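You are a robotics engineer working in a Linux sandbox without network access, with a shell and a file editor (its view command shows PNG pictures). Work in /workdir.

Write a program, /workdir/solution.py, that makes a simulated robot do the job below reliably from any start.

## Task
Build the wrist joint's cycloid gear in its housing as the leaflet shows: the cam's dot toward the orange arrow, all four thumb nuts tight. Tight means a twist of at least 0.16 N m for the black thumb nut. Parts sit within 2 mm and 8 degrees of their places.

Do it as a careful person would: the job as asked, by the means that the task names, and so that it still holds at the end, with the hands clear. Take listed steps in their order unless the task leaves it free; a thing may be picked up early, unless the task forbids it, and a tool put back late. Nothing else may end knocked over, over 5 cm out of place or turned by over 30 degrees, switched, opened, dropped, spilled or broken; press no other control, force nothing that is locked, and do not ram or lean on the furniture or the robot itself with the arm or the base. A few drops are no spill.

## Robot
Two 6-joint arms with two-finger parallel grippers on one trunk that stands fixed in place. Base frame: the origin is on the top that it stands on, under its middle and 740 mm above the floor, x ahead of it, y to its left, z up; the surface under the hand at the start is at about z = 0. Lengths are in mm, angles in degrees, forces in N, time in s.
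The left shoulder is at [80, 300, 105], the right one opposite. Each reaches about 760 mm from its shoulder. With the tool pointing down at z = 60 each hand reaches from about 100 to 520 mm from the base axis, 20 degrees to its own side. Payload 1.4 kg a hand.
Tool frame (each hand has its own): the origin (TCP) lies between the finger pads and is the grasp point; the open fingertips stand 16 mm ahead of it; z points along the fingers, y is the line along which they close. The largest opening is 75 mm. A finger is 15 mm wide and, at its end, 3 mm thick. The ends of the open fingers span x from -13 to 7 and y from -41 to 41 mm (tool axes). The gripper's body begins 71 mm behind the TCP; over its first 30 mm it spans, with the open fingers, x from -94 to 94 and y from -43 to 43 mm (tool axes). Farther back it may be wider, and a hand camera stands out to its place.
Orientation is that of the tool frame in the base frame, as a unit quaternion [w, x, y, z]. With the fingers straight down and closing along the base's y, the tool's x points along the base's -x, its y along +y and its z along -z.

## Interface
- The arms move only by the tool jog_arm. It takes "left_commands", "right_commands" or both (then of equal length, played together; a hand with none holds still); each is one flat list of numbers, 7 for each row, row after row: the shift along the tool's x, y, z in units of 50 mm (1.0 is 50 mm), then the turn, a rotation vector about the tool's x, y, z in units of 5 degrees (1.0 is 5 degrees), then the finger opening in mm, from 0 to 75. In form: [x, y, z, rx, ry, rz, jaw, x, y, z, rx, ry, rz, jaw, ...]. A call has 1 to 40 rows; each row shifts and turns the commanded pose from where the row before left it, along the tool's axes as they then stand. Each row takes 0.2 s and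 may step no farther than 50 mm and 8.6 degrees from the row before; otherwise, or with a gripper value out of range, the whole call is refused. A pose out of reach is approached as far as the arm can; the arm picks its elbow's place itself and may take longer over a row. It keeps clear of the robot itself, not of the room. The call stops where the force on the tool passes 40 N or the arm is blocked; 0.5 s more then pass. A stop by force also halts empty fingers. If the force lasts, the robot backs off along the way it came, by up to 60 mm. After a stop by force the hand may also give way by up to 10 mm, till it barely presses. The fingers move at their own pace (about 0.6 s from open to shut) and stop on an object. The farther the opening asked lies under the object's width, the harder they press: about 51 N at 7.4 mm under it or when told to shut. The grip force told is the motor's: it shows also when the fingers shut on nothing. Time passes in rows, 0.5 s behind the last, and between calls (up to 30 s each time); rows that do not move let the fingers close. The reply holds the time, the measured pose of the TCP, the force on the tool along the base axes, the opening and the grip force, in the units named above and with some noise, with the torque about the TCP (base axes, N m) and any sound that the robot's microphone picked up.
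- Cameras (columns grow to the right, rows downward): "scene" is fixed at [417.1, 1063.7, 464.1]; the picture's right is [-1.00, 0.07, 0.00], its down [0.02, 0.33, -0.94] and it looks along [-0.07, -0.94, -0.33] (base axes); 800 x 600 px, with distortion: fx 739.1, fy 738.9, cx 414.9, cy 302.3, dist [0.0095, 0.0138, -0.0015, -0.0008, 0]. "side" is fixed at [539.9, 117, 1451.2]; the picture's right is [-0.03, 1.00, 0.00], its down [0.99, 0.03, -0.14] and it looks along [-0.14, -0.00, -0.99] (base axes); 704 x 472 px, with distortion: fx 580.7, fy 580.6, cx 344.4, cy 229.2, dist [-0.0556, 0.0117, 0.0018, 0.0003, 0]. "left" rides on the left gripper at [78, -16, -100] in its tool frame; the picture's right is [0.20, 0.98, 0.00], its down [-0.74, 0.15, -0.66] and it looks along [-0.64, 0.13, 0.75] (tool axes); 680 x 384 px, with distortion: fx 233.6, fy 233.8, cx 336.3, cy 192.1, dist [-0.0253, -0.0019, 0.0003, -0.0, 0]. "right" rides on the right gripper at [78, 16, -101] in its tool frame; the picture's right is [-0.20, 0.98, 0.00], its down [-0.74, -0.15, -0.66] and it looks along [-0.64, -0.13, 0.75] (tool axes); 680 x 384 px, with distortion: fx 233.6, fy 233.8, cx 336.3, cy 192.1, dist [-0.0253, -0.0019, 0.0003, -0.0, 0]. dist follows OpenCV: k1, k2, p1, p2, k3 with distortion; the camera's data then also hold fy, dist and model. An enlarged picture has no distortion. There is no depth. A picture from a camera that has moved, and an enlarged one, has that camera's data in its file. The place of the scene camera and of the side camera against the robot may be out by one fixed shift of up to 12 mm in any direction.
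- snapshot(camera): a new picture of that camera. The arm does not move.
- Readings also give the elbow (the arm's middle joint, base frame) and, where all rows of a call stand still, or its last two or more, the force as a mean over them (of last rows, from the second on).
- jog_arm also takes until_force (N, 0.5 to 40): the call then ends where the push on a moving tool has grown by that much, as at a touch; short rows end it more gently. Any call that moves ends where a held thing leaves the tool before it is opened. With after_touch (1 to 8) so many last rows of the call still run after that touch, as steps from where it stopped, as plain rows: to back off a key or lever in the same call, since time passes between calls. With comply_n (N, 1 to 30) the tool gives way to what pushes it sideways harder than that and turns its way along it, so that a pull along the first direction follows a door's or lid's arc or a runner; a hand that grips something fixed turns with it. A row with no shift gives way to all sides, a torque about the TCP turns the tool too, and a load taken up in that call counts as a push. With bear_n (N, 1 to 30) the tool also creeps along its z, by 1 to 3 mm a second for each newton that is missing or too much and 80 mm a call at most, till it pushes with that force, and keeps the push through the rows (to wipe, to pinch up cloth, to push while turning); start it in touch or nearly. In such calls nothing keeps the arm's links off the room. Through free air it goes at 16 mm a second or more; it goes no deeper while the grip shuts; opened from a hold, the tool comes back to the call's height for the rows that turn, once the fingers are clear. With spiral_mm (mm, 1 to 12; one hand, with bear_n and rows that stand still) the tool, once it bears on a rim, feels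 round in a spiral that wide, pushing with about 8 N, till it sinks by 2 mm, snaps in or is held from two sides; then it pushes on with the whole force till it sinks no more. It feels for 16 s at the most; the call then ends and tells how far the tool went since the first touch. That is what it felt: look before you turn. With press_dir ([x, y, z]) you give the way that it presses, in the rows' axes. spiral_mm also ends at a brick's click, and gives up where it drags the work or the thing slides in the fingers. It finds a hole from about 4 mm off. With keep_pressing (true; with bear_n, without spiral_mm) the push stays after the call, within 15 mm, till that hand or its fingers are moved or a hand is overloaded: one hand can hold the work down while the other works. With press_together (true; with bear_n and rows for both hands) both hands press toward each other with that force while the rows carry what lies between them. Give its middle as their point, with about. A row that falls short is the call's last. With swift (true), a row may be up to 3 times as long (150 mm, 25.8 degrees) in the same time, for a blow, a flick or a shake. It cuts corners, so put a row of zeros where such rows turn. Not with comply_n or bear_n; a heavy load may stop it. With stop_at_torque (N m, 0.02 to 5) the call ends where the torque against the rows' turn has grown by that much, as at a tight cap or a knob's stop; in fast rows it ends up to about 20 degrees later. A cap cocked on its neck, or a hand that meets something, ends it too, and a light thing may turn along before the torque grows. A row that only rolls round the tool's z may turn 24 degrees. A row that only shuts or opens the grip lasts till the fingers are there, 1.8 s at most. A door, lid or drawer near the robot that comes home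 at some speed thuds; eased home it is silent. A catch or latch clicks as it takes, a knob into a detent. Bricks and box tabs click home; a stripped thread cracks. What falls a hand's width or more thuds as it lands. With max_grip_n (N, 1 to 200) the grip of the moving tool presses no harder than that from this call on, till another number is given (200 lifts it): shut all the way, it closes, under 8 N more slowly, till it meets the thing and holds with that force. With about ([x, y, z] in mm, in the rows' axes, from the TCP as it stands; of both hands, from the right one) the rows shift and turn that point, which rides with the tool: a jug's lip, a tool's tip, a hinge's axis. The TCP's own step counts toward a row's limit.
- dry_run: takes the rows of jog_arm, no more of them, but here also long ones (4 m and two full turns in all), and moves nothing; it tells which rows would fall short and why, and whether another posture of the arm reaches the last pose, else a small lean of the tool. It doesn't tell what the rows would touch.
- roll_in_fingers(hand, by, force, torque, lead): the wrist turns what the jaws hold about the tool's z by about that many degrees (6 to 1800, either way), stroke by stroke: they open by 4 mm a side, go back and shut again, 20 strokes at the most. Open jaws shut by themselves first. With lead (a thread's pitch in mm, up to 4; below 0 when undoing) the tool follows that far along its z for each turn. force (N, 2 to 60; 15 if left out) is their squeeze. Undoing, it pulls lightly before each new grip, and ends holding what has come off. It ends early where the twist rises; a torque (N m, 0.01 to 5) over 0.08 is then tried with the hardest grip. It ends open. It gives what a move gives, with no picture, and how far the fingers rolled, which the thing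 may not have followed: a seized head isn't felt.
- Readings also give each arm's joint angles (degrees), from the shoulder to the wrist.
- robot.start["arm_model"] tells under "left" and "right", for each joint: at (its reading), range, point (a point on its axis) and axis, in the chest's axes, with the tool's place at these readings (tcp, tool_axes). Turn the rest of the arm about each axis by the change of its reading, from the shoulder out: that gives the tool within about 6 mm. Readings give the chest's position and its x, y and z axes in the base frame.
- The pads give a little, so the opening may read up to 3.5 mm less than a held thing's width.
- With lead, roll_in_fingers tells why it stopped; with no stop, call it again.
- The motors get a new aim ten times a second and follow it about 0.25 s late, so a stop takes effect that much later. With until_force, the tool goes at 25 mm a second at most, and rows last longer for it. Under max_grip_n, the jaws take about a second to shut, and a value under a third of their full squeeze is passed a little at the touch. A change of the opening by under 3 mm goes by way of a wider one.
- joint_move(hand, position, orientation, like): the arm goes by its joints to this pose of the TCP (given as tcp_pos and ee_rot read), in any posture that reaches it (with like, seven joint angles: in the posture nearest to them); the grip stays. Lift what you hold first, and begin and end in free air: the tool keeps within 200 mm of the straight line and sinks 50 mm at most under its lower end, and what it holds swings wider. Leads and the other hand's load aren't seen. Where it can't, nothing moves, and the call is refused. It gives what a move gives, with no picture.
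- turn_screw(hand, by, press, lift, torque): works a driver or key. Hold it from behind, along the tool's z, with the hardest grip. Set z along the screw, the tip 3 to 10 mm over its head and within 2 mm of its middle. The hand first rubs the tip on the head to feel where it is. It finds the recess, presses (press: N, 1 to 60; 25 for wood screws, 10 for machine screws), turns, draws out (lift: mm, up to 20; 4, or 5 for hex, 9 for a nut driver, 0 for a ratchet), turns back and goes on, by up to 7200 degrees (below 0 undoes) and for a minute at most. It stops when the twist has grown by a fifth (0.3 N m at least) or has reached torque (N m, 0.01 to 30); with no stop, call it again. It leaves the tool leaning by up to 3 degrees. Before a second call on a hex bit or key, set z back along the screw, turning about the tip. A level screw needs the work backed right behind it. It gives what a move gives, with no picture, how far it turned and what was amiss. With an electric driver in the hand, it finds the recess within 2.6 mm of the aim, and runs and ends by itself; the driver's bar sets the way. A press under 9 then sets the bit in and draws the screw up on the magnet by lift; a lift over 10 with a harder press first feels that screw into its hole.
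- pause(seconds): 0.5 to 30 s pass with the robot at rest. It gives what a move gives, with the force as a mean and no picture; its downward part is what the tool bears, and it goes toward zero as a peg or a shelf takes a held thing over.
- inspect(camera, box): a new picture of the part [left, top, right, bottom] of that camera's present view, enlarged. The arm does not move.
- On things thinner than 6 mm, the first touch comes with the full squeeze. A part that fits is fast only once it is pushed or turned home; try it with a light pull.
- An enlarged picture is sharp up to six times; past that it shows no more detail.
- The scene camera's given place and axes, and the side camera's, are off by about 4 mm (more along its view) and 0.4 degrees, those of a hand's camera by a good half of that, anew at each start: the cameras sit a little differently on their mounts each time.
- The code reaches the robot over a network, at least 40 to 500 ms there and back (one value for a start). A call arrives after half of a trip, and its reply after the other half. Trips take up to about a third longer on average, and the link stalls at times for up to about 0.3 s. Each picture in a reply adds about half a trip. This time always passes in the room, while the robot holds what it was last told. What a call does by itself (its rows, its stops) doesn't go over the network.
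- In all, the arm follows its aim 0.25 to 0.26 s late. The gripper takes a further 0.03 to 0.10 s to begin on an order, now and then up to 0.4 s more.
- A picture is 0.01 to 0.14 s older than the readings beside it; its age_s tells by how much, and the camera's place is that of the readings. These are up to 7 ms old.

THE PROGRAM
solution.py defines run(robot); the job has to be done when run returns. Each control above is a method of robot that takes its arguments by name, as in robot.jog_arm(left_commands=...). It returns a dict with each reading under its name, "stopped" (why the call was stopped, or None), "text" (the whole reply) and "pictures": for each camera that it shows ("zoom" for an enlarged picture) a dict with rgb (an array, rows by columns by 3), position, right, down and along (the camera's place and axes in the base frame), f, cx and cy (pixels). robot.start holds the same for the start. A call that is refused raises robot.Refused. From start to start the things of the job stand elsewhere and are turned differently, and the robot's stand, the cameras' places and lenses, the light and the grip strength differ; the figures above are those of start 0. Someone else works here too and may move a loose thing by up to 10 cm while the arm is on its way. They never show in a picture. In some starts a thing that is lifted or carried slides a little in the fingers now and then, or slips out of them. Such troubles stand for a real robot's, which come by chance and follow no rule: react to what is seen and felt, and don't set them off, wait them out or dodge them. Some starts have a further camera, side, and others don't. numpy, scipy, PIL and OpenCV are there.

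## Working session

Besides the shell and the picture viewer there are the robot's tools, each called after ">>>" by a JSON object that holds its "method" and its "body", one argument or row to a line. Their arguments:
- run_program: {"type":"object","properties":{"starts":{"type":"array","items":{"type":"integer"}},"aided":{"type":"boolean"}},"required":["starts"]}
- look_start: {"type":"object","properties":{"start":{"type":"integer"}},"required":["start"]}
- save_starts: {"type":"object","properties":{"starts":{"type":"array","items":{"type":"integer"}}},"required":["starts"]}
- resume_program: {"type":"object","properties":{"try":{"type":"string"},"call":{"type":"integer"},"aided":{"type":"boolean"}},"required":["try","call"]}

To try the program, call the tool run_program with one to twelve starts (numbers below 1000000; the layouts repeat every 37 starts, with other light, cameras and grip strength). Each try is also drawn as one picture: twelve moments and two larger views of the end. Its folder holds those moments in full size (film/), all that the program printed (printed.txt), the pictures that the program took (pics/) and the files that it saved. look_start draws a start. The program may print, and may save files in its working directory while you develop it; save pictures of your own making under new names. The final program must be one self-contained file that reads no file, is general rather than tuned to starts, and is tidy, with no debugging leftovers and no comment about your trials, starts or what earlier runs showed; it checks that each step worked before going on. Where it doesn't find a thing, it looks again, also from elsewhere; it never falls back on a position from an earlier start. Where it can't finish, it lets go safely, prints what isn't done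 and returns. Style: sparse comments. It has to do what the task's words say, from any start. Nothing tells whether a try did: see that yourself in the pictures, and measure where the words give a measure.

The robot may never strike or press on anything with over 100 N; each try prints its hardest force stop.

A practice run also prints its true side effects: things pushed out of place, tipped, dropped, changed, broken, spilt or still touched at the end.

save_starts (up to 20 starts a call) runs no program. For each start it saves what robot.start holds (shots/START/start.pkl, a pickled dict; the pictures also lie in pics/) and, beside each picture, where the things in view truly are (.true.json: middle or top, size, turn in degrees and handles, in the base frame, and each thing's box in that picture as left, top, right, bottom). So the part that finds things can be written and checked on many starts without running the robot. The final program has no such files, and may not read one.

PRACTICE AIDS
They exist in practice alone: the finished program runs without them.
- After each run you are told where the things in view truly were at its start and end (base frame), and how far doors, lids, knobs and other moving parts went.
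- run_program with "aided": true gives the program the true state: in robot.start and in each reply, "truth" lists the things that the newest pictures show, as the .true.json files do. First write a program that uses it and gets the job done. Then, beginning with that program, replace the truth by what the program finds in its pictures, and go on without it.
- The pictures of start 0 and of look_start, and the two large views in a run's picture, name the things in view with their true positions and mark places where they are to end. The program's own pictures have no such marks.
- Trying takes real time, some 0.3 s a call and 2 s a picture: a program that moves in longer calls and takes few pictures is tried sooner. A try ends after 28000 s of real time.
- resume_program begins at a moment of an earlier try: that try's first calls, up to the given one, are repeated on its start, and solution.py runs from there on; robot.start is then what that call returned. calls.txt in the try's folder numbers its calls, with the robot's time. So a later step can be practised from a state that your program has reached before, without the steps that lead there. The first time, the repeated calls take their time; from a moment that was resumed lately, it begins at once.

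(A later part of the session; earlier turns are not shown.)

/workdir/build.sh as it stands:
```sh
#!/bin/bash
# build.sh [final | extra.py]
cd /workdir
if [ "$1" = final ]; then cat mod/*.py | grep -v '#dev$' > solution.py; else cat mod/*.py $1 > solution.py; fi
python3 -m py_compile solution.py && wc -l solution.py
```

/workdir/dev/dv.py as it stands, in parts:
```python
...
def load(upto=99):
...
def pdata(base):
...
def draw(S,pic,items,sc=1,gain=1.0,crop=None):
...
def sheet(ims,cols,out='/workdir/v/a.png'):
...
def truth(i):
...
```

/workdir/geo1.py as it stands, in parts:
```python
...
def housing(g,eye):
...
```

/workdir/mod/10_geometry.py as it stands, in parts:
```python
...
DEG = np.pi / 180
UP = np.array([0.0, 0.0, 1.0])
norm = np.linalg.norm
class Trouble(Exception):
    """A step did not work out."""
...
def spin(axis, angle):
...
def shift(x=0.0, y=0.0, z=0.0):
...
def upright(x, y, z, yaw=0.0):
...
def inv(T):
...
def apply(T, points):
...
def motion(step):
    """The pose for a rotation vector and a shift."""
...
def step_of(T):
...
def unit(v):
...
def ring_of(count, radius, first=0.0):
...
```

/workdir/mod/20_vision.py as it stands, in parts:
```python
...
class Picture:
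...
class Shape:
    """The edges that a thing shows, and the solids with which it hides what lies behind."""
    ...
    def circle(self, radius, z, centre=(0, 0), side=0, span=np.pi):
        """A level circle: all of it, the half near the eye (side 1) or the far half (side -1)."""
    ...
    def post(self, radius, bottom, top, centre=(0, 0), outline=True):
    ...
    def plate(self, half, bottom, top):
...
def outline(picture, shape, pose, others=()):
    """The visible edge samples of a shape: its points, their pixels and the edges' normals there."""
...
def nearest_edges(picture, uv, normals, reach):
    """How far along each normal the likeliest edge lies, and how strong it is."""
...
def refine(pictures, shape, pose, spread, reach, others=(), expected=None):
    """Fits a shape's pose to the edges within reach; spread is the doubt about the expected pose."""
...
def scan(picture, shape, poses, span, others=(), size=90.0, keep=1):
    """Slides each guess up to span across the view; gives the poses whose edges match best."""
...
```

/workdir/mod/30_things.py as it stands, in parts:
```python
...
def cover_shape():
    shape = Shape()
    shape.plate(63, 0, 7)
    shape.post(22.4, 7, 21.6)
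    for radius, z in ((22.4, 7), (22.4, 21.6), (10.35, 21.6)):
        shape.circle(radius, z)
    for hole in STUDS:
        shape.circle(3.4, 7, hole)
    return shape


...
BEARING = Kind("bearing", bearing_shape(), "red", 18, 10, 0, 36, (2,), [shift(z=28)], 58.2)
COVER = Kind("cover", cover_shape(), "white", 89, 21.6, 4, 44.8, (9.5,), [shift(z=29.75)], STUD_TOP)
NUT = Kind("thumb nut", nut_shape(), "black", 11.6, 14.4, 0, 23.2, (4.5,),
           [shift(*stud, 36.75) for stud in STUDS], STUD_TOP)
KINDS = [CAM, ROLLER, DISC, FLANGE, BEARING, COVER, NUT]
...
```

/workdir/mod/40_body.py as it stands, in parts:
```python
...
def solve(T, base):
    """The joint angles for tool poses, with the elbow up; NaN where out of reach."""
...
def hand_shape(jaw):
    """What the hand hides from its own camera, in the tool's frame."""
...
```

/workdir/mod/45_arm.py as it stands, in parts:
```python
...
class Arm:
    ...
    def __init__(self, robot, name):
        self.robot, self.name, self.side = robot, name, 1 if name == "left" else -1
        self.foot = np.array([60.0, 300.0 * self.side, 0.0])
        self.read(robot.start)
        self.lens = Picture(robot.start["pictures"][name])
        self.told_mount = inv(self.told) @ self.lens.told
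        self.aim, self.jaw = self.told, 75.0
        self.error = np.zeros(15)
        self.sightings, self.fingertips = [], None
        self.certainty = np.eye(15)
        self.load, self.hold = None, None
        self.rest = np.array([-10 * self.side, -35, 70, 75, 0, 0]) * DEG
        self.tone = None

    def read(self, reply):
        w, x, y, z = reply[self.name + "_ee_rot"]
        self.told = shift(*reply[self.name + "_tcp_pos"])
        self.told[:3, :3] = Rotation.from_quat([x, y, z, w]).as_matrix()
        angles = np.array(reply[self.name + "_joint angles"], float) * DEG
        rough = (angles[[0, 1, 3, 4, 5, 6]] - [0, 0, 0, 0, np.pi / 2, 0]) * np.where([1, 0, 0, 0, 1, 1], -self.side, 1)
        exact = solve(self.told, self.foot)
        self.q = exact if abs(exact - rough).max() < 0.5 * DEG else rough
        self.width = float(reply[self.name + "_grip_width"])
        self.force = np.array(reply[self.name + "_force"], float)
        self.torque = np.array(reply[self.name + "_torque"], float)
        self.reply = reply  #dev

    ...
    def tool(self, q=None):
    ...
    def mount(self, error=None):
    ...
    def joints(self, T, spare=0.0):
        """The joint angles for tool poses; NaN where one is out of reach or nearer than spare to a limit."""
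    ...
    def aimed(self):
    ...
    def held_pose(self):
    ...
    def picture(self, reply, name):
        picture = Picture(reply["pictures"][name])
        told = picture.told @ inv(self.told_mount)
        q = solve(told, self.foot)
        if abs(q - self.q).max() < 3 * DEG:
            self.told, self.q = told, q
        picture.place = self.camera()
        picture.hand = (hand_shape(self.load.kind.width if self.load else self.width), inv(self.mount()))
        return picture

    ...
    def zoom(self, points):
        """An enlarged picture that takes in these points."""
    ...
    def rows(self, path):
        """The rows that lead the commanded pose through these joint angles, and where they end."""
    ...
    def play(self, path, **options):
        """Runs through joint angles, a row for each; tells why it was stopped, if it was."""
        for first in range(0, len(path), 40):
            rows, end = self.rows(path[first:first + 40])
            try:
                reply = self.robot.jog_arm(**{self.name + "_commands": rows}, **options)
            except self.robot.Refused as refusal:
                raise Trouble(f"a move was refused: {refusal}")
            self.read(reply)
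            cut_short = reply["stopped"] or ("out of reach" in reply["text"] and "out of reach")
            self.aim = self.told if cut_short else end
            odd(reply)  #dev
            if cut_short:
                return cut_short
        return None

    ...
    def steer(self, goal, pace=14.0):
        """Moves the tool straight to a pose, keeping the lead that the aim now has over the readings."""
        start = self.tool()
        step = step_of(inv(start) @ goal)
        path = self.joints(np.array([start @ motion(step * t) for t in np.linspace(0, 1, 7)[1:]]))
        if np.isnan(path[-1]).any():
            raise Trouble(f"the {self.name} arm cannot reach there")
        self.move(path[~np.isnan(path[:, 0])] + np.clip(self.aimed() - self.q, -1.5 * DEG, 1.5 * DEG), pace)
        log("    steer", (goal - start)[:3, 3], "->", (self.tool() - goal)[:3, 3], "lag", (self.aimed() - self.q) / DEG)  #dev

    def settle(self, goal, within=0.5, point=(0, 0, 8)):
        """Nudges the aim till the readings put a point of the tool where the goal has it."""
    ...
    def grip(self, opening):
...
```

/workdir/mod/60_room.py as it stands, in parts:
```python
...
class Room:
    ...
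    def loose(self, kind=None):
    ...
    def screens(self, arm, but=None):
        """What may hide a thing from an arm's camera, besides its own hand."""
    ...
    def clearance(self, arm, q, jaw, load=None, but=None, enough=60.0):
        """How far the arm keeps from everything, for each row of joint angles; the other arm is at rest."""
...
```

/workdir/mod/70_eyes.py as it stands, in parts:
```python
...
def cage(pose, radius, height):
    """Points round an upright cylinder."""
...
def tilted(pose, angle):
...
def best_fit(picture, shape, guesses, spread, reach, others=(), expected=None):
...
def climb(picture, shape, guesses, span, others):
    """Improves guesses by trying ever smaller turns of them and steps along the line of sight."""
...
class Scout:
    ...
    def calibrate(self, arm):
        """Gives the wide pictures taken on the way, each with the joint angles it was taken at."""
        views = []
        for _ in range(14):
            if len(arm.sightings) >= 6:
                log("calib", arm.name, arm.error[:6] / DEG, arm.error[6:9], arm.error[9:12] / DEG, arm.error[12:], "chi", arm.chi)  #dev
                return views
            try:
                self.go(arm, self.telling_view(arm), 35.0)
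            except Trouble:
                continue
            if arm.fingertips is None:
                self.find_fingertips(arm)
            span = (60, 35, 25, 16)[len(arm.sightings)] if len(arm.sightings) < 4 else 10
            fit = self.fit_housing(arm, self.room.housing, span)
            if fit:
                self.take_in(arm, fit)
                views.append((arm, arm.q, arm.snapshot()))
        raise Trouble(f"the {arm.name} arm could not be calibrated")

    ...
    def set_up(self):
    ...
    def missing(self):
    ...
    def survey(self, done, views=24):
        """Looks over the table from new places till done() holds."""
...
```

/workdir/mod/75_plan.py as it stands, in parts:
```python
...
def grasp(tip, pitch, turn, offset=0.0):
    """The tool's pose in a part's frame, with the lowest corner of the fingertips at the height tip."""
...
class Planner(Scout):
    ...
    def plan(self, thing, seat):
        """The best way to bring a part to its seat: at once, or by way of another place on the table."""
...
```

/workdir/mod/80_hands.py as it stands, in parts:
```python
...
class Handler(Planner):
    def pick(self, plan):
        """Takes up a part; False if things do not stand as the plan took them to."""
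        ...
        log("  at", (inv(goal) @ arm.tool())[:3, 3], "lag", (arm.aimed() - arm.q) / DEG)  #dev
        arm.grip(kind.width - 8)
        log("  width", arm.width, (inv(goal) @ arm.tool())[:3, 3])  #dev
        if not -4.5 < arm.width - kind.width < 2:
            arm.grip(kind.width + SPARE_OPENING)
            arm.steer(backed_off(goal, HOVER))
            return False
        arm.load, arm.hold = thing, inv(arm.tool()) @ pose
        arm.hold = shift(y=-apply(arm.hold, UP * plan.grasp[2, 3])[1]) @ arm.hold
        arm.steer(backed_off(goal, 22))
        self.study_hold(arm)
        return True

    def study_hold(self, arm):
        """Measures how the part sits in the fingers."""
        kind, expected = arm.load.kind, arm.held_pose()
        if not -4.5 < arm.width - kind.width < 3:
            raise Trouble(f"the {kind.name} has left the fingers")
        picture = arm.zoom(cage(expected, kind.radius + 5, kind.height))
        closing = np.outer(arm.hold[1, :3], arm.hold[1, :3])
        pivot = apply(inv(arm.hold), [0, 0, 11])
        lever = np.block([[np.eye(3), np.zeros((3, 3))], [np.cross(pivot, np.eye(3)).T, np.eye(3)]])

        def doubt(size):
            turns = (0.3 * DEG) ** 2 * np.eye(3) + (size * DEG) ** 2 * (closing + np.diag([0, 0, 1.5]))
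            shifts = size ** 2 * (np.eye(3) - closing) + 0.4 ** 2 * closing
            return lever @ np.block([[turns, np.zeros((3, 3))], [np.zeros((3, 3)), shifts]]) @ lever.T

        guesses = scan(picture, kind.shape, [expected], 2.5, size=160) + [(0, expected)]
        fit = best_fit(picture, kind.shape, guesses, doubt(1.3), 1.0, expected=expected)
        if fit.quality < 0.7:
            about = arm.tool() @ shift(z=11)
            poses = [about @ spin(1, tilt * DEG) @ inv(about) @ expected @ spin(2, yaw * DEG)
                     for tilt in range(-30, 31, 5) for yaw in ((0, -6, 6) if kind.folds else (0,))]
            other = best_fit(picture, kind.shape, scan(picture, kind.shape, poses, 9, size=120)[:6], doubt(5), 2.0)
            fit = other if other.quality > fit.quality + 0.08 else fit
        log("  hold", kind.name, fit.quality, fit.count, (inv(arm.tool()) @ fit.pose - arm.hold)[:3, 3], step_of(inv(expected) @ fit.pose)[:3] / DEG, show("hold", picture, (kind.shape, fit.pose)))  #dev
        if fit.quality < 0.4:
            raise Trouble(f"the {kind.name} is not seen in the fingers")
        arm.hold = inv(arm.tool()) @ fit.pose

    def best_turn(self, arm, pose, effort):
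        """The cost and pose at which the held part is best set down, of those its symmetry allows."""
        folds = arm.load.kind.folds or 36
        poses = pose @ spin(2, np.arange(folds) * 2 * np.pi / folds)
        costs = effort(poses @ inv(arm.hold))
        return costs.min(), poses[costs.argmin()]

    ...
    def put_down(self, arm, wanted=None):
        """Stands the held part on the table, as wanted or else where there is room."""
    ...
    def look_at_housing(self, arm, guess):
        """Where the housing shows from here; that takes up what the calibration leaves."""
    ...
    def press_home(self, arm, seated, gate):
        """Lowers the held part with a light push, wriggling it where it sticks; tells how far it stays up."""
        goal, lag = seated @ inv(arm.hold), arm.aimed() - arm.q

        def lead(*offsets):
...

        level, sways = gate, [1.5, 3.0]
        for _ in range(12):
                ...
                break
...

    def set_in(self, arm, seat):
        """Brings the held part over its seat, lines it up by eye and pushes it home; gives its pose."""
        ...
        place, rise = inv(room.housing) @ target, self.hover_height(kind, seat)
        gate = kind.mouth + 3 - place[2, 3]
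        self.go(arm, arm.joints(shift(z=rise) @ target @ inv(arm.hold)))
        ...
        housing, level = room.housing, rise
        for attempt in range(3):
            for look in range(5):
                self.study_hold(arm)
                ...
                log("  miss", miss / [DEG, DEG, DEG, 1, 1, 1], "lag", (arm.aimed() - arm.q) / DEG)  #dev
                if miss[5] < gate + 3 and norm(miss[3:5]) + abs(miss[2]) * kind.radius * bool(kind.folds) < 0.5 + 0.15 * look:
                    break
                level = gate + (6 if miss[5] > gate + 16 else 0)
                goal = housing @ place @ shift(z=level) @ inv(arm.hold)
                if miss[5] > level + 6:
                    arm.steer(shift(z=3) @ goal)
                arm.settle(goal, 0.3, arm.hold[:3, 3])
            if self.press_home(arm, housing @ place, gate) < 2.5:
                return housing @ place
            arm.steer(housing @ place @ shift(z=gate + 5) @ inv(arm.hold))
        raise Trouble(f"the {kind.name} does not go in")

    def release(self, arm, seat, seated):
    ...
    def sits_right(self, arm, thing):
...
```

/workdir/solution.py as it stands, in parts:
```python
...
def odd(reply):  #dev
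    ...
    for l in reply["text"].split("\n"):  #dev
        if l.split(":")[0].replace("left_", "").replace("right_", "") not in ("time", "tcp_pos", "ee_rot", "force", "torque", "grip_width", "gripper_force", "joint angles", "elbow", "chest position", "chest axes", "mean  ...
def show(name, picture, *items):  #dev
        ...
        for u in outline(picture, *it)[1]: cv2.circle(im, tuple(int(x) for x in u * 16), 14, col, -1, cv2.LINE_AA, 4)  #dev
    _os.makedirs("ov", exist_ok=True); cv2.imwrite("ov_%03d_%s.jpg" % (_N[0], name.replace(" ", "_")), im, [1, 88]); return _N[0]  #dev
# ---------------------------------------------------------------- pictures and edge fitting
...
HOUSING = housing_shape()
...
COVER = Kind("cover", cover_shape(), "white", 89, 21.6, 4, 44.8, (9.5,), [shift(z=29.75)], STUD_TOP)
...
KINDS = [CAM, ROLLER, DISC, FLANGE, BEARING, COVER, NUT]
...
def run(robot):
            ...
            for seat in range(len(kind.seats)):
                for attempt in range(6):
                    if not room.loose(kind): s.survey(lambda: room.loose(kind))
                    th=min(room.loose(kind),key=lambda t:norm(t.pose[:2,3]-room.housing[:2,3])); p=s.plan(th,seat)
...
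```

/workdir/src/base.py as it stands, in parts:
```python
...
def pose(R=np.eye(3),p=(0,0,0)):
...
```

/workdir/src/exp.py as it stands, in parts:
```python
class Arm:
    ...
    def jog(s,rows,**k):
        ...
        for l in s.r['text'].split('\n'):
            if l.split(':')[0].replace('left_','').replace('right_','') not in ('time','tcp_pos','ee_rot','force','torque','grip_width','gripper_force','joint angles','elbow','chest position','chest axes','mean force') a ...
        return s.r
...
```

View /workdir/v/a.png

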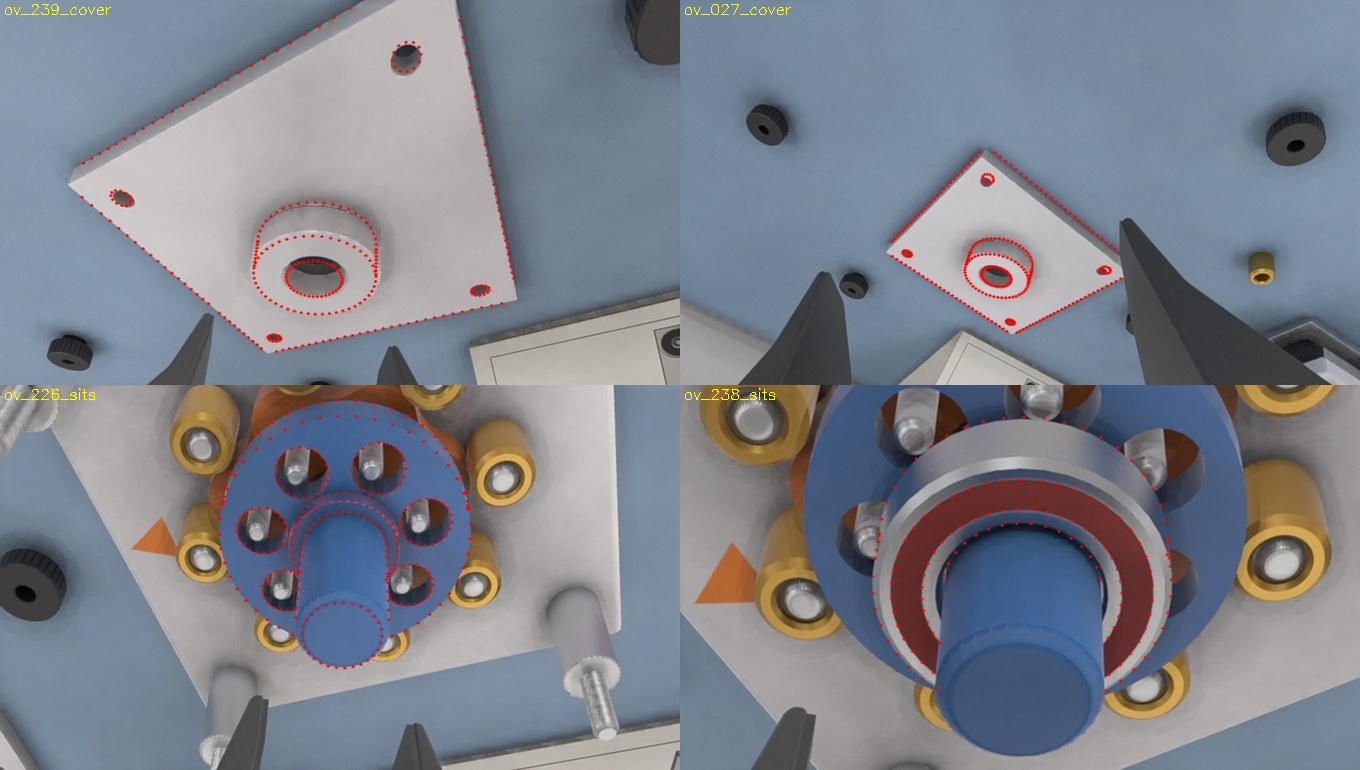

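```bash
cd /workdir && cat > mod/15_dev.py <<'E'
import time as _t, pickle as _p, os as _os, zlib as _z  #dev
np.set_printoptions(precision=2, suppress=True, linewidth=250)  #dev
_T0 = _t.process_time(); _NOW = [0.0]; _N = [0]  #dev
def log(*a):  #dev
    with open("log.txt", "a") as f: print("%6.1f %4.0f" % (_NOW[0], _t.process_time() - _T0), *[round(float(x), 2) if isinstance(x, (float, np.floating)) else x for x in a], file=f)  #dev
def rec(**d):  #dev
    with open("rec.pkl", "ab") as f: _p.dump(dict(d, t=_NOW[0]), f)  #dev
def odd(reply):  #dev
    _NOW[0] = reply["time"]  #dev
    for l in reply["text"].split("\n"):  #dev
        if l.split(":")[0].replace("left_", "").replace("right_", "") not in ("time", "tcp_pos", "ee_rot", "force", "torque", "grip_width", "gripper_force", "joint angles", "elbow", "chest position", "chest axes", "mean force", "stops so far") and "joints allow" not in l: log("  !", l[:260])  #dev
def _name(shape): return next((k.name for k in KINDS if k.shape is shape), "housing" if shape is HOUSING else None)  #dev
def show(name, picture, *items):  #dev
    im = (255 * (picture.rgb[:, :, ::-1] / 255.0) ** 0.8).astype("u1").copy(); _N[0] += 1  #dev
    for it, col in zip(items, [(0, 0, 255), (0, 255, 0), (255, 0, 255)] * 9):  #dev
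        for u in outline(picture, *it)[1]: cv2.circle(im, tuple(int(x) for x in u * 16), 14, col, -1, cv2.LINE_AA, 4)  #dev
    it = items[0] if items else (None, None)  #dev
    rec(what="show", n=_N[0], name=name, key=_z.crc32(picture.rgb[::8, ::8].tobytes()), place=picture.place, kind=_name(it[0]), pose=it[1], others=[(_name(s), p) for s, p in (it[2] if len(it) > 2 else []) if _name(s)], jaw=getattr(picture, "jaw", None), mount=picture.hand and picture.hand[1])  #dev
    cv2.imwrite("ov_%03d_%s.jpg" % (_N[0], name.replace(" ", "_")), im, [1, 80]); return _N[0]  #dev
E
cat >> dev/dv.py <<'E'
def recs(run):
    out=[]
    with open(f'/workdir/runs/{run}/rec.pkl','rb') as f:
        while True:
            try: out.append(pickle.load(f))
            except EOFError: return out
_IDX={}
def recpic(S,run,r):
    import zlib
    if run not in _IDX:
        c=f'/tmp/idx_{run}.pkl'
        if not os.path.exists(c): pickle.dump({zlib.crc32(cv2.imread(f)[::8,::8,::-1].tobytes()):f[:-4] for f in glob.glob(f'/workdir/runs/{run}/pics/*.png')},open(c,'wb'))
        _IDX[run]=pickle.load(open(c,'rb'))
    p=S.Picture(pdata(_IDX[run][r['key']])); p.place=r['place']
    if r['mount'] is not None: p.hand=(S.hand_shape(r['jaw']),r['mount'])
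    return p
E
cat > dev/dimfit.py <<'E'
from dv import *
from scipy.spatial import cKDTree
def dimfit(S,fn,V,fixed=(),reaches=(1.6,1.2,.9,.7,.5,.4),g=None):
    """V: [pic, pose, pose weights(6), others]"""
    from sol_99 import outline,nearest_edges,motion,step_of,inv,norm
    keys=fn.__code__.co_varnames[:fn.__code__.co_argcount]; g=np.array(fn.__defaults__ if g is None else g,float); g0=g.copy(); T0=[v[1] for v in V]; n0=len(g)
    wg=np.array([30 if k in fixed else .03 for k in keys]); sc=np.array([.03,.03,.03,1,1,1])
    for reach in reaches:
        M=[]
        for pic,T,_,o in V:
            p,uv,n=outline(pic,fn(*g),T,o); px=norm(T[:3,3]-pic.place[:3,3])/pic.f; gap,s=nearest_edges(pic,uv,n,max(2,reach/px)); k=s>1
            M.append((uv[k],(uv+gap[:,None]*n)[k],n[k],px,np.clip(s[k]/4,0,1)*min(1,.15/px)))
        def one(i,sh,d):
            pic,T,wp,o=V[i]; u0,u,n,px,w=M[i]; Tn=T@motion(d*sc); _,uv,nn=outline(pic,sh,Tn); j=cKDTree(np.c_[uv,abs(nn)*5]).query(np.c_[u0,abs(n)*5])[1]
            return np.r_[((u-uv[j])*nn[j]).sum(1)*px*w,step_of(inv(T0[i])@Tn)*wp]
        sh=fn(*g); shs=[fn(*(g+d*1e-4)) for d in np.eye(n0)]; A=np.diag(wg**2+.01); b=wg**2*(g-g0); keep=[]
        for i in range(len(V)):
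            e=one(i,sh,np.zeros(6)); Jg=np.array([(one(i,s,np.zeros(6))-e)/1e-4 for s in shs]).T; Jp=np.array([(one(i,sh,d*1e-4)-e)/1e-4 for d in np.eye(6)]).T
            Jg[abs(Jg)>50]=0; Jp[:-6][abs(Jp[:-6])>50]=0; w=1/(1+(e/(reach/3))**2); w[-6:]=1
            P=np.linalg.inv(Jp.T@(Jp*w[:,None])+.01*np.eye(6)); C=Jp.T@(Jg*w[:,None]); bp=Jp.T@(w*e)
            A+=Jg.T@(Jg*w[:,None])-C.T@P@C; b+=Jg.T@(w*e)-C.T@P@bp; keep.append((P,C,bp))
        x=-np.linalg.solve(A,b); g=g+x
        for v,(P,C,bp) in zip(V,keep): v[1]=v[1]@motion(-P@(bp+C@x)*sc)
    print(fn.__name__,dict(zip(keys,np.round(g,2).tolist())),np.round([S.refine([v[0]],fn(*g),v[1],[.05]*3+[5]*3,.7,v[3]).quality for v in V],2)[:24])
    return g
E
cat > dev/cov.py <<'E'
from dimfit import *
S=load(99); from sol_99 import *
def cover(W=63,t=7,rb=22.4,h=21.6,rh=10.35,Wp=50.5,rs=3.4):
    s=Shape(); s.plate(W,0,t); s.post(rb,t,h); s.circle(rb,t); s.circle(rb,h); s.circle(rh,h)
    for p in ring_of(4,Wp*2**.5,np.pi/4): s.circle(rs,t,p)
    return s
import zlib
V=[]
for run,ns in (('011_start1',(27,239,242,243,248)),('010_start0',(42,))):
    fs=sorted(glob.glob(f'/workdir/runs/{run}/pics/*zoom.png')); sm=np.array([cv2.imread(f)[::16,::16].astype('f')/255 for f in fs])**.8*255
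    st=int(run.split('start')[1]); c=[t for t in truth(st) if 'cover' in t['name']][0]
    for n in ns:
        o=cv2.imread(glob.glob(f'/workdir/runs/{run}/ov_{n:03d}*')[0])[::16,::16]; f=fs[abs(sm-o).mean((1,2,3)).argmin()]; p=Picture(pdata(f[:-4]))
        G=upright(*c['centre'][:2],0,c['yaw']*DEG); tw=unit(G[:3,3]-p.place[:3,3])
        g=scan(p,COVER.shape,[shift(*tw*k)@q for k in (-20,0,20) for q in tilted(G,4*DEG)],40)[:4]; g=climb(p,COVER.shape,g,8,[]); F=best_fit(p,COVER.shape,g,[.1]*3+[30]*3,3); print(n,F.quality)
        if F.quality>.55: V.append([p,F.pose,np.array([1,1,1,.002,.002,.002]),[]])
g=dimfit(S,cover,V,['Wp'],(2.5,2,1.6,1.2,.9,.7,.5,.5))
sheet([draw(S,v[0],[(cover(*g),v[1])]) for v in V[:4]],2)
E
cd dev; python3 cov.py
```

```text
27 0.6746575342465754
239 0.6210526315789474
242 0.6718146718146718
243 0.6102941176470589
248 0.7280701754385965
42 0.6883561643835616
cover {'W': 63.52, 't': 8.31, 'rb': 24.17, 'h': 21.86, 'rh': 11.25, 'Wp': 50.5, 'rs': 3.34} [0.96 0.92 0.95 0.97 0.97 0.84]
```

```bash
cd /workdir && python3 - <<'E'
import sys; sys.path.insert(0,'dev')
from dv import truth
print({t['name']:(t['size'],t['foot_top_z']) for t in truth(0)})
def sub(f,a,b):
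    s=open(f).read(); assert a in s,(f,a); open(f,'w').write(s.replace(a,b))
f='mod/30_things.py'
sub(f,'''    shape.plate(63, 0, 7)
    shape.post(22.4, 7, 21.6)
    for radius, z in ((22.4, 7), (22.4, 21.6), (10.35, 21.6)):''','''    shape.plate(63.4, 0, 8.2)
    shape.post(24.15, 8.2, 21.9)
    for radius, z in ((24.15, 8.2), (24.15, 21.9), (11.25, 21.9)):''')
sub(f,'shape.circle(3.4, 7, hole)','shape.circle(3.35, 8.2, hole)')
sub(f,'89, 21.6, 4, 44.8, (9.5,)','89, 21.9, 4, 48.3, (10.7,)')
sub(f,'shift(*stud, 36.75)','shift(*stud, 37.9)')
f='mod/45_arm.py'
sub(f,'''        picture.hand = (hand_shape(self.load.kind.width if self.load else self.width), inv(self.mount()))
''','''        picture.hand = (hand_shape(self.width - 1.2 * bool(self.load)), inv(self.mount()))
        picture.jaw = self.width - 1.2 * bool(self.load)  #dev
''')
sub(f,'''            rows, end = self.rows(path[first:first + 40])
''','''            rows, end = self.rows(path[first:first + 40])
            _before = (self.aimed(), self.q)  #dev
''')
sub(f,'''            odd(reply)  #dev
''','''            odd(reply); rec(what="move", arm=self.name, before=_before, path=np.array(path[first:first + 40]), q=self.q, force=self.force, torque=self.torque, load=self.load and self.load.kind.name, jaw=self.jaw, width=self.width)  #dev
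''')
sub(f,'''"""Moves the tool straight to a pose, keeping the lead that the aim now has over the readings."""''','''"""Moves the tool straight to a pose."""''')
sub(f,''' + np.clip(self.aimed() - self.q, -1.5 * DEG, 1.5 * DEG), pace)''',''', pace)''')
sub(f,'''"lag", (self.aimed() - self.q) / DEG)  #dev''','''"lag", (self.aimed() - self.q) / DEG, self.force)  #dev''')
f='mod/80_hands.py'
sub(f,'''        arm.hold = shift(y=-apply(arm.hold, UP * plan.grasp[2, 3])[1]) @ arm.hold
''','''        arm.hold = arm.first_hold = shift(y=-apply(arm.hold, UP * plan.grasp[2, 3])[1]) @ arm.hold
''')
s=open(f).read(); i=s.index('        guesses = scan(picture, kind.shape, [expected], 2.5'); j=s.index('    def best_turn')
s=s[:i]+'''        others = self.room.screens(arm, arm.load)
        guesses = scan(picture, kind.shape, [expected], 2.5, others, size=160) + [(0, expected)]
        fit = best_fit(picture, kind.shape, guesses, doubt(1.0), 1.0, others, arm.tool() @ arm.first_hold)
        if fit.count < 35:
            return
        if fit.quality < 0.75:
            about = arm.tool() @ shift(z=11)
            poses = [about @ spin(1, tilt * DEG) @ inv(about) @ expected @ spin(2, yaw * DEG)
                     for tilt in range(-30, 31, 5) for yaw in ((0, -6, 6) if kind.folds else (0,))]
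            guesses = scan(picture, kind.shape, poses, 9, others, size=120)[:6]
            other = best_fit(picture, kind.shape, guesses, doubt(5), 2.0, others)
            if other.quality > max(0.7, fit.quality + 0.08):
                fit, arm.first_hold = other, inv(arm.tool()) @ other.pose
        log("  hold", kind.name, fit.quality, fit.count, (inv(arm.tool()) @ fit.pose - arm.first_hold)[:3, 3], step_of(inv(arm.tool() @ arm.first_hold) @ fit.pose)[:3] / DEG, show("hold", picture, (kind.shape, fit.pose, others)))  #dev
        if fit.quality > 0.6:
            arm.hold = inv(arm.tool()) @ fit.pose

'''+s[j:]
i=s.index('        level, sways = gate'); j=s.index('    def set_in')
s=s[:i]+'''        level = gate
        while True:
            depth = max(level - 12, -4.5)
            before, level = level, lead(shift(z=(level + depth) / 2), shift(z=depth))
            if before - level < 2 or (level < 1.8 and depth < -4):
                return level

'''+s[j:]
s=s.replace('''        for attempt in range(3):
            for look''','''        for attempt in range(6):
            for look''').replace('''            if self.press_home(arm, housing @ place, gate) < 2.5:
''','''            if self.press_home(arm, housing @ place, gate) < 2.5:
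                self.study_hold(arm); housing2 = self.look_at_housing(arm, housing); log("SEATED", kind.name, attempt, step_of(inv(housing2 @ place) @ arm.held_pose()) / [DEG, DEG, DEG, 1, 1, 1]); rec(what="seated", n=_N[0], seat=seat, pose=housing2 @ place, tool=arm.tool(), first=arm.first_hold)  #dev
''').replace("arm.settle(goal, 0.3, arm.hold[:3, 3])","arm.settle(goal, 0.5, arm.hold[:3, 3])").replace("< 0.5 + 0.15 * look","< 0.6 + 0.2 * look")
s=s.replace("gate = kind.mouth + 3 -","gate = kind.mouth + 2.5 -")
open(f,'w').write(s)
sub('mod/45_arm.py','self.load, self.hold = None, None','self.load = self.hold = self.first_hold = None')
E
cat > dev/x_main.py <<'E'
def _layout(robot):
    for i in range(37):
        s=_p.load(open(f'/workdir/shots/{i}/start.pkl','rb'))
        if norm(np.subtract(s['pictures']['scene']['position'],robot.start['pictures']['scene']['position']))<1: return i
def _save(s,name):
    r=s.arms[0].robot
    for a in s.arms: a.robot=None; a.reply=None
    _p.dump((s.__dict__|{'arms':None,'room':None}, [dict(a.__dict__,lens=None,load=None) for a in s.arms], dict(housing=s.room.housing,leaflet=s.room.leaflet), [(t.kind.name,t.pose,t.seat) for t in s.room.things]),open(name+'.state','wb')); log('STATE',name)
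    for a in s.arms: a.robot=r
def nut_test(s):
    room=s.room
    s.survey(lambda: room.loose(NUT))
    th=min(room.loose(NUT),key=lambda t:norm(t.pose[:2,3]-room.housing[:2,3]))
    seat=int(np.argmin([min(norm((room.housing@x)[:2,3]-a.foot[:2]) for a in s.arms) for x in NUT.seats]))
    for k in range(4):
        p=s.plan(th,seat); assert s.pick(p)
        if p.stopover is None: break
        s.put_down(p.arm,p.stopover)
    arm=p.arm
    old=s.press_home; box={}
    def ph(a,seated,gate): box['l']=old(a,seated,gate); box['s']=seated; return 0
    s.press_home=ph; s.set_in(arm,seat); seated=box['s']; level=box['l']
    def at(yaw,z): return arm.joints(seated@spin(2,yaw*DEG)@shift(z=z)@inv(arm.hold),1*DEG)
    ys=np.arange(-200,201,8); Q=at(ys,level); ok=~np.isnan(Q[:,0]); ok[ok]=room.clearance(arm,Q[ok],34,but=th)>3
    lo=hi=25
    while lo>0 and ok[lo-1]: lo-=1
    while hi<50 and ok[hi+1]: hi+=1
    log('RANGE',ys[lo],ys[hi],level)
    start=0
    for k in range(30):
        arm.play(at(np.arange(start,ys[lo]-1,-8),level-3.5))
        m=step_of(inv(seated)@arm.held_pose()); log('STROKE',k,start-ys[lo],'lev',m[3:],'lag',(arm.aimed()-arm.q)/DEG,arm.force,arm.torque,arm.width)
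        level=m[5]; tz=arm.torque[2]
        arm.jaw=32; arm.play([at(ys[lo],level)]*2)
        arm.play(at(np.arange(ys[lo],ys[hi]+1,8),level)); start=ys[hi]
        ld=arm.load; arm.load=None; H=s.look_at_housing(arm,room.housing); ex=H@NUT.seats[seat]@shift(z=level)
        pic=arm.zoom(cage(ex,16,20)); f=best_fit(pic,NUT.shape,[(0,ex@shift(z=z)) for z in (0,-2,2)],[.03,.03,.1,.5,.5,5],1.2,[],ex); arm.load=ld
        z=step_of(inv(H@NUT.seats[seat])@f.pose); log('NUT',f.quality,z/[DEG,DEG,DEG,1,1,1],show('nut',pic,(NUT.shape,f.pose)))
        if abs(tz)>.35 and k>1: break
        level=z[5]; arm.settle(seated@spin(2,start*DEG)@shift(z=level)@inv(arm.hold),1.); arm.grip(15)
def run(robot):
    s=Handler(robot); room=s.room; L=_layout(robot)
    try:
        s.set_up(); s.survey(lambda: not s.missing(), 14); _save(s,'survey')
        if L in (3,4): return nut_test(s)
        for kind in KINDS[:-1]:
            for seat in range(len(kind.seats)):
                for attempt in range(6):
                    if not room.loose(kind): s.survey(lambda: room.loose(kind),8)
                    if not room.loose(kind): raise Trouble('lost '+kind.name)
                    th=min(room.loose(kind),key=lambda t:norm(t.pose[:2,3]-room.housing[:2,3])); p=s.plan(th,seat)
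                    log('PLAN',kind.name,seat,p.cost,p.stopover is not None)
                    if not np.isfinite(p.cost): raise Trouble('no plan')
                    if not s.pick(p): continue
                    seated=None if p.stopover is not None else s.set_in(p.arm,seat)
                    if seated is None: s.put_down(p.arm,p.stopover); continue
                    s.release(p.arm,seat,seated); s.sits_right(p.arm,th); break
            _save(s,kind.name)
    except Trouble as t: print('TROUBLE',t); log('TROUBLE',t)
E
./build.sh dev/x_main.py; python3 - <<'E'
import pickle
print([pickle.load(open(f'/workdir/shots/{i}/start.pkl','rb'))['pictures']['scene']['position'] for i in (2,3,4)])
E
```

```text
{'eccentric cam': ([21.0, 21.0, 18.0], [0.0, 18.0]), 'bronze roller': ([14.0, 14.0, 16.0], [0.0, 16.0]), 'cycloid disc': ([60.0, 60.0, 24.0], [0.0, 25.0]), 'output flange': ([56.0, 56.0, 40.0], [0.0, 40.0]), 'ball bearing': ([36.0, 36.0, 10.0], [0.0, 10.0]), 'gear cover': ([126.0, 126.0, 22.0], [0.0, 22.0]), 'black thumb nut': ([23.0, 23.0, 15.0], [0.0, 15.0])}
1703 solution.py
[array([-102. , -349.6, 1096.3]), array([701.7, 927.1, 403.7]), array([-212.4, -964.4,  366.6])]
```

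>>> {"method": "run_program", "body": {
  "starts": [0,2,3,4,6,7]
}}

```text
start 0: the program ran to its end; ended at 559 s after 380 calls; force stops 0; side effects: gear roller is still touched; picture: runs/012_start0/film.png
truly, at the start (base frame, mm): eccentric cam middle [398.0, 217.0, 9.0], turned 151.0 degrees; bronze roller middle [437.0, 53.0, 8.0], turned 129.0 degrees; bronze roller middle [470.0, 155.0, 8.0], turned -99.0 degrees; bronze roller middle [725.0, 194.0, 8.0], turned -50.0 degrees; bronze roller middle [533.0, 258.0, 8.0], turned -103.0 degrees; bronze roller middle [496.0, 249.0, 8.0], turned -144.0 degrees; bronze roller middle [528.0, 340.0, 8.0], turned 64.0 degrees; bronze roller middle [295.0, 211.0, 8.0], turned -171.0 degrees; bronze roller middle [572.0, 398.0, 8.0], turned -78.0 degrees; cycloid disc middle [265.0, 296.0, 12.0], turned 118.0 degrees; output flange middle [90.0, 129.0, 20.0], turned 153.0 degrees; ball bearing middle [300.0, -251.0, 5.0], turned -135.0 degrees; gear cover middle [257.0, -53.0, 11.0], turned -133.0 degrees; black thumb nut middle [81.0, 27.0, 8.0], turned -90.0 degrees; black thumb nut middle [86.0, -72.0, 8.0], turned 84.0 degrees; black thumb nut middle [232.0, -201.0, 8.0], turned -112.0 degrees
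truly, at the end (base frame, mm): eccentric cam middle [355.0, 122.0, 65.0], turned -135.0 degrees; bronze roller middle [332.0, 99.0, 64.0], turned 105.0 degrees; bronze roller middle [382.0, 98.0, 64.0], turned -115.0 degrees; bronze roller middle [716.0, 196.0, 21.0], turned -51.0 degrees; bronze roller middle [382.0, 149.0, 64.0], turned -99.0 degrees; bronze roller middle [393.0, 124.0, 64.0], turned -149.0 degrees; bronze roller middle [357.0, 88.0, 64.0], turned 113.0 degrees; bronze roller middle [332.0, 149.0, 64.0], turned -116.0 degrees; cycloid disc middle [265.0, 296.0, 12.0], turned 118.0 degrees; output flange middle [90.0, 129.0, 20.0], turned 153.0 degrees; ball bearing middle [300.0, -251.0, 5.0], turned -135.0 degrees; gear cover middle [257.0, -53.0, 11.0], turned -133.0 degrees; black thumb nut middle [81.0, 27.0, 8.0], turned -90.0 degrees; black thumb nut middle [86.0, -72.0, 8.0], turned 84.0 degrees; black thumb nut middle [232.0, -201.0, 8.0], turned -112.0 degrees; black thumb nut middle [136.0, -130.0, 8.0], turned 173.0 degrees
TROUBLE there is no place for the roller

start 2: the program ran to its end; ended at 539 s after 411 calls; force stops 0; side effects: gear roller is still touched; picture: runs/012_start2/film.png
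truly, at the start (base frame, mm): eccentric cam middle [294.0, -69.0, 9.0], turned 171.0 degrees; bronze roller middle [322.0, -10.0, 8.0], turned -15.0 degrees; bronze roller middle [260.0, 78.0, 8.0], turned 89.0 degrees; bronze roller middle [388.0, 123.0, 8.0], turned -177.0 degrees; bronze roller middle [423.0, -203.0, 8.0], turned 105.0 degrees; bronze roller middle [401.0, -11.0, 8.0], turned -49.0 degrees; bronze roller middle [234.0, -109.0, 8.0], turned -25.0 degrees; bronze roller middle [386.0, 73.0, 8.0], turned 143.0 degrees; bronze roller middle [358.0, -111.0, 8.0], turned -125.0 degrees; cycloid disc middle [58.0, -128.0, 12.0], turned -4.0 degrees; output flange middle [165.0, -184.0, 20.0], turned 4.0 degrees; ball bearing middle [524.0, -463.0, 5.0], turned 157.0 degrees; gear cover middle [274.0, -397.0, 11.0], turned -156.0 degrees; black thumb nut middle [145.0, -436.0, 8.0], turned -133.0 degrees; black thumb nut middle [401.0, -376.0, 8.0], turned 166.0 degrees; black thumb nut middle [422.0, -468.0, 8.0], turned 53.0 degrees
truly, at the end (base frame, mm): eccentric cam middle [315.0, -213.0, 65.0], turned -90.0 degrees; bronze roller middle [351.0, -210.0, 64.0], turned -53.0 degrees; bronze roller middle [259.0, 77.0, 28.0], turned 90.0 degrees; bronze roller middle [388.0, 123.0, 8.0], turned -177.0 degrees; bronze roller middle [315.0, -174.0, 64.0], turned 51.0 degrees; bronze roller middle [340.0, -185.0, 64.0], turned 13.0 degrees; bronze roller middle [341.0, -235.0, 64.0], turned -73.0 degrees; bronze roller middle [386.0, 73.0, 8.0], turned 143.0 degrees; bronze roller middle [315.0, -246.0, 64.0], turned -172.0 degrees; cycloid disc middle [58.0, -128.0, 12.0], turned -4.0 degrees; output flange middle [165.0, -184.0, 20.0], turned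 4.0 degrees; ball bearing middle [524.0, -463.0, 5.0], turned 157.0 degrees; gear cover middle [274.0, -397.0, 11.0], turned -156.0 degrees; black thumb nut middle [145.0, -436.0, 8.0], turned -133.0 degrees; black thumb nut middle [401.0, -376.0, 8.0], turned 166.0 degrees; black thumb nut middle [422.0, -468.0, 8.0], turned 53.0 degrees
TROUBLE there is no place for the roller

start 3: the program crashed; ended at 171 s after 89 calls; force stops 0; side effects: none; picture: runs/012_start3/film.png
truly, at the start (base frame, mm): eccentric cam middle [452.0, 96.0, 9.0], turned -161.0 degrees; bronze roller middle [231.0, 170.0, 8.0], turned -156.0 degrees; bronze roller middle [594.0, 291.0, 8.0], turned 161.0 degrees; bronze roller middle [253.0, 221.0, 8.0], turned 52.0 degrees; bronze roller middle [282.0, 190.0, 8.0], turned 78.0 degrees; bronze roller middle [433.0, 304.0, 8.0], turned -58.0 degrees; bronze roller middle [484.0, 186.0, 8.0], turned -15.0 degrees; bronze roller middle [548.0, 339.0, 8.0], turned -172.0 degrees; bronze roller middle [525.0, 142.0, 8.0], turned -66.0 degrees; cycloid disc middle [334.0, 320.0, 12.0], turned -7.0 degrees; output flange middle [194.0, -96.0, 20.0], turned 61.0 degrees; ball bearing middle [115.0, 33.0, 5.0], turned 34.0 degrees; gear cover middle [286.0, -10.0, 11.0], turned -133.0 degrees; black thumb nut middle [241.0, 118.0, 8.0], turned 150.0 degrees; black thumb nut middle [208.0, -191.0, 8.0], turned 129.0 degrees; black thumb nut middle [6.0, 79.0, 8.0], turned 125.0 degrees
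truly, at the end (base frame, mm): eccentric cam middle [452.0, 96.0, 9.0], turned -161.0 degrees; bronze roller middle [231.0, 170.0, 8.0], turned -156.0 degrees; bronze roller middle [594.0, 291.0, 8.0], turned 161.0 degrees; bronze roller middle [253.0, 221.0, 8.0], turned 52.0 degrees; bronze roller middle [282.0, 190.0, 8.0], turned 78.0 degrees; bronze roller middle [433.0, 304.0, 8.0], turned -58.0 degrees; bronze roller middle [484.0, 186.0, 8.0], turned -15.0 degrees; bronze roller middle [548.0, 339.0, 8.0], turned -172.0 degrees; bronze roller middle [525.0, 142.0, 8.0], turned -66.0 degrees; cycloid disc middle [334.0, 320.0, 12.0], turned -7.0 degrees; output flange middle [194.0, -96.0, 20.0], turned 61.0 degrees; ball bearing middle [115.0, 33.0, 5.0], turned 34.0 degrees; gear cover middle [286.0, -10.0, 11.0], turned -133.0 degrees; black thumb nut middle [241.0, 118.0, 8.0], turned 150.0 degrees; black thumb nut middle [208.0, -191.0, 8.0], turned 129.0 degrees; black thumb nut middle [6.0, 79.0, 8.0], turned 125.0 degrees
Traceback (most recent call last):
  File "solution.py", line 1689, in run
    if L in (3,4): return nut_test(s)
                          ~~~~~~~~^^^
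  File "solution.py", line 1660, in nut_test
    p=s.plan(th,seat); assert s.pick(p)
                              ~~~~~~^^^
AssertionError

start 4: the program ran to its end; ended at 360 s after 200 calls; force stops 0; side effects: none; picture: runs/012_start4/film.png
truly, at the start (base frame, mm): eccentric cam middle [378.0, 38.0, 9.0], turned -45.0 degrees; bronze roller middle [433.0, -280.0, 8.0], turned 155.0 degrees; bronze roller middle [454.0, 69.0, 8.0], turned -98.0 degrees; bronze roller middle [273.0, -306.0, 8.0], turned -94.0 degrees; bronze roller middle [539.0, 95.0, 8.0], turned 77.0 degrees; bronze roller middle [379.0, 94.0, 8.0], turned -126.0 degrees; bronze roller middle [136.0, 18.0, 8.0], turned -71.0 degrees; bronze roller middle [346.0, -1.0, 8.0], turned 82.0 degrees; bronze roller middle [408.0, -105.0, 8.0], turned 102.0 degrees; cycloid disc middle [187.0, 162.0, 12.0], turned -136.0 degrees; output flange middle [186.0, -221.0, 20.0], turned -88.0 degrees; ball bearing middle [160.0, -500.0, 5.0], turned 38.0 degrees; gear cover middle [379.0, -382.0, 11.0], turned -83.0 degrees; black thumb nut middle [255.0, -430.0, 8.0], turned 14.0 degrees; black thumb nut middle [350.0, -630.0, 8.0], turned 102.0 degrees; black thumb nut middle [612.0, -485.0, 8.0], turned -160.0 degrees
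truly, at the end (base frame, mm): eccentric cam middle [378.0, 38.0, 9.0], turned -45.0 degrees; bronze roller middle [433.0, -280.0, 8.0], turned 155.0 degrees; bronze roller middle [454.0, 69.0, 8.0], turned -98.0 degrees; bronze roller middle [273.0, -306.0, 8.0], turned -94.0 degrees; bronze roller middle [539.0, 95.0, 8.0], turned 77.0 degrees; bronze roller middle [379.0, 94.0, 8.0], turned -126.0 degrees; bronze roller middle [136.0, 18.0, 8.0], turned -71.0 degrees; bronze roller middle [346.0, -1.0, 8.0], turned 82.0 degrees; bronze roller middle [408.0, -105.0, 8.0], turned 102.0 degrees; cycloid disc middle [187.0, 162.0, 12.0], turned -136.0 degrees; output flange middle [186.0, -221.0, 20.0], turned -88.0 degrees; ball bearing middle [160.0, -500.0, 5.0], turned 38.0 degrees; gear cover middle [379.0, -382.0, 11.0], turned -83.0 degrees; black thumb nut middle [255.0, -430.0, 8.0], turned 14.0 degrees; black thumb nut middle [350.0, -630.0, 8.0], turned 102.0 degrees; black thumb nut middle [612.0, -485.0, 8.0], turned -160.0 degrees

start 6: the program ran to its end; ended at 547 s after 482 calls; force stops 0; side effects: none; picture: runs/012_start6/film.png
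truly, at the start (base frame, mm): eccentric cam middle [608.0, 352.0, 9.0], turned 40.0 degrees; bronze roller middle [264.0, 134.0, 8.0], turned 16.0 degrees; bronze roller middle [460.0, 69.0, 8.0], turned 151.0 degrees; bronze roller middle [544.0, 149.0, 8.0], turned -145.0 degrees; bronze roller middle [533.0, 478.0, 8.0], turned -173.0 degrees; bronze roller middle [354.0, 345.0, 8.0], turned 45.0 degrees; bronze roller middle [283.0, 192.0, 8.0], turned 176.0 degrees; bronze roller middle [553.0, 342.0, 8.0], turned -30.0 degrees; bronze roller middle [506.0, 294.0, 8.0], turned 34.0 degrees; cycloid disc middle [689.0, 179.0, 12.0], turned 44.0 degrees; output flange middle [117.0, 131.0, 20.0], turned -50.0 degrees; ball bearing middle [281.0, -268.0, 5.0], turned 63.0 degrees; gear cover middle [270.0, -43.0, 11.0], turned -147.0 degrees; black thumb nut middle [170.0, -121.0, 8.0], turned 149.0 degrees; black thumb nut middle [111.0, -176.0, 8.0], turned 81.0 degrees; black thumb nut middle [220.0, 109.0, 8.0], turned -113.0 degrees
truly, at the end (base frame, mm): eccentric cam middle [356.0, 122.0, 65.0], turned -135.0 degrees; bronze roller middle [332.0, 98.0, 64.0], turned 1.0 degrees; bronze roller middle [383.0, 98.0, 64.0], turned 95.0 degrees; bronze roller middle [393.0, 124.0, 64.0], turned -149.0 degrees; bronze roller middle [321.0, 124.0, 64.0], turned 131.0 degrees; bronze roller middle [383.0, 149.0, 64.0], turned -1.0 degrees; bronze roller middle [357.0, 88.0, 64.0], turned -170.0 degrees; bronze roller middle [332.0, 149.0, 64.0], turned -56.0 degrees; bronze roller middle [357.0, 160.0, 64.0], turned 7.0 degrees; cycloid disc middle [356.0, 121.0, 68.0], turned 71.0 degrees; output flange middle [177.0, 94.0, 20.0], turned -39.0 degrees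; ball bearing middle [281.0, -268.0, 5.0], turned 63.0 degrees; gear cover middle [270.0, -43.0, 11.0], turned -147.0 degrees; black thumb nut middle [170.0, -121.0, 8.0], turned 149.0 degrees; black thumb nut middle [111.0, -176.0, 8.0], turned 81.0 degrees; black thumb nut middle [220.0, 109.0, 8.0], turned -113.0 degrees
TROUBLE the left arm was stopped: stopped in row 8 (left hand): the held thing left the tool; the commanded pose is now the measured one

start 7: the program ran to its end; ended at 703 s after 580 calls; force stops 0; side effects: none; picture: runs/012_start7/film.png
truly, at the start (base frame, mm): eccentric cam middle [501.0, -117.0, 9.0], turned -44.0 degrees; bronze roller middle [239.0, -84.0, 8.0], turned -95.0 degrees; bronze roller middle [196.0, -154.0, 8.0], turned -82.0 degrees; bronze roller middle [164.0, 76.0, 8.0], turned -83.0 degrees; bronze roller middle [307.0, -26.0, 8.0], turned -81.0 degrees; bronze roller middle [229.0, 231.0, 8.0], turned 169.0 degrees; bronze roller middle [289.0, 56.0, 8.0], turned -152.0 degrees; bronze roller middle [223.0, 58.0, 8.0], turned 137.0 degrees; bronze roller middle [180.0, -207.0, 8.0], turned 164.0 degrees; cycloid disc middle [73.0, -80.0, 12.0], turned 99.0 degrees; output flange middle [292.0, -223.0, 20.0], turned 34.0 degrees; ball bearing middle [451.0, -66.0, 5.0], turned -71.0 degrees; gear cover middle [535.0, -292.0, 11.0], turned -39.0 degrees; black thumb nut middle [437.0, -472.0, 8.0], turned -86.0 degrees; black thumb nut middle [602.0, -405.0, 8.0], turned -66.0 degrees; black thumb nut middle [717.0, -175.0, 8.0], turned 105.0 degrees
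truly, at the end (base frame, mm): eccentric cam middle [373.0, -140.0, 65.0], turned -45.0 degrees; bronze roller middle [407.0, -138.0, 64.0], turned -140.0 degrees; bronze roller middle [397.0, -113.0, 64.0], turned -87.0 degrees; bronze roller middle [346.0, -163.0, 64.0], turned -139.0 degrees; bronze roller middle [396.0, -163.0, 64.0], turned -107.0 degrees; bronze roller middle [371.0, -174.0, 64.0], turned 115.0 degrees; bronze roller middle [346.0, -112.0, 64.0], turned -178.0 degrees; bronze roller middle [335.0, -138.0, 64.0], turned 103.0 degrees; bronze roller middle [371.0, -102.0, 64.0], turned 169.0 degrees; cycloid disc middle [372.0, -140.0, 68.0], turned 6.0 degrees; output flange middle [372.0, -138.0, 94.0], turned 57.0 degrees; ball bearing middle [372.0, -138.0, 90.0], turned -37.0 degrees; gear cover middle [372.0, -137.0, 97.0], turned -45.0 degrees; black thumb nut middle [437.0, -472.0, 8.0], turned -86.0 degrees; black thumb nut middle [602.0, -405.0, 8.0], turned -66.0 degrees; black thumb nut middle [717.0, -175.0, 8.0], turned 105.0 degrees
```

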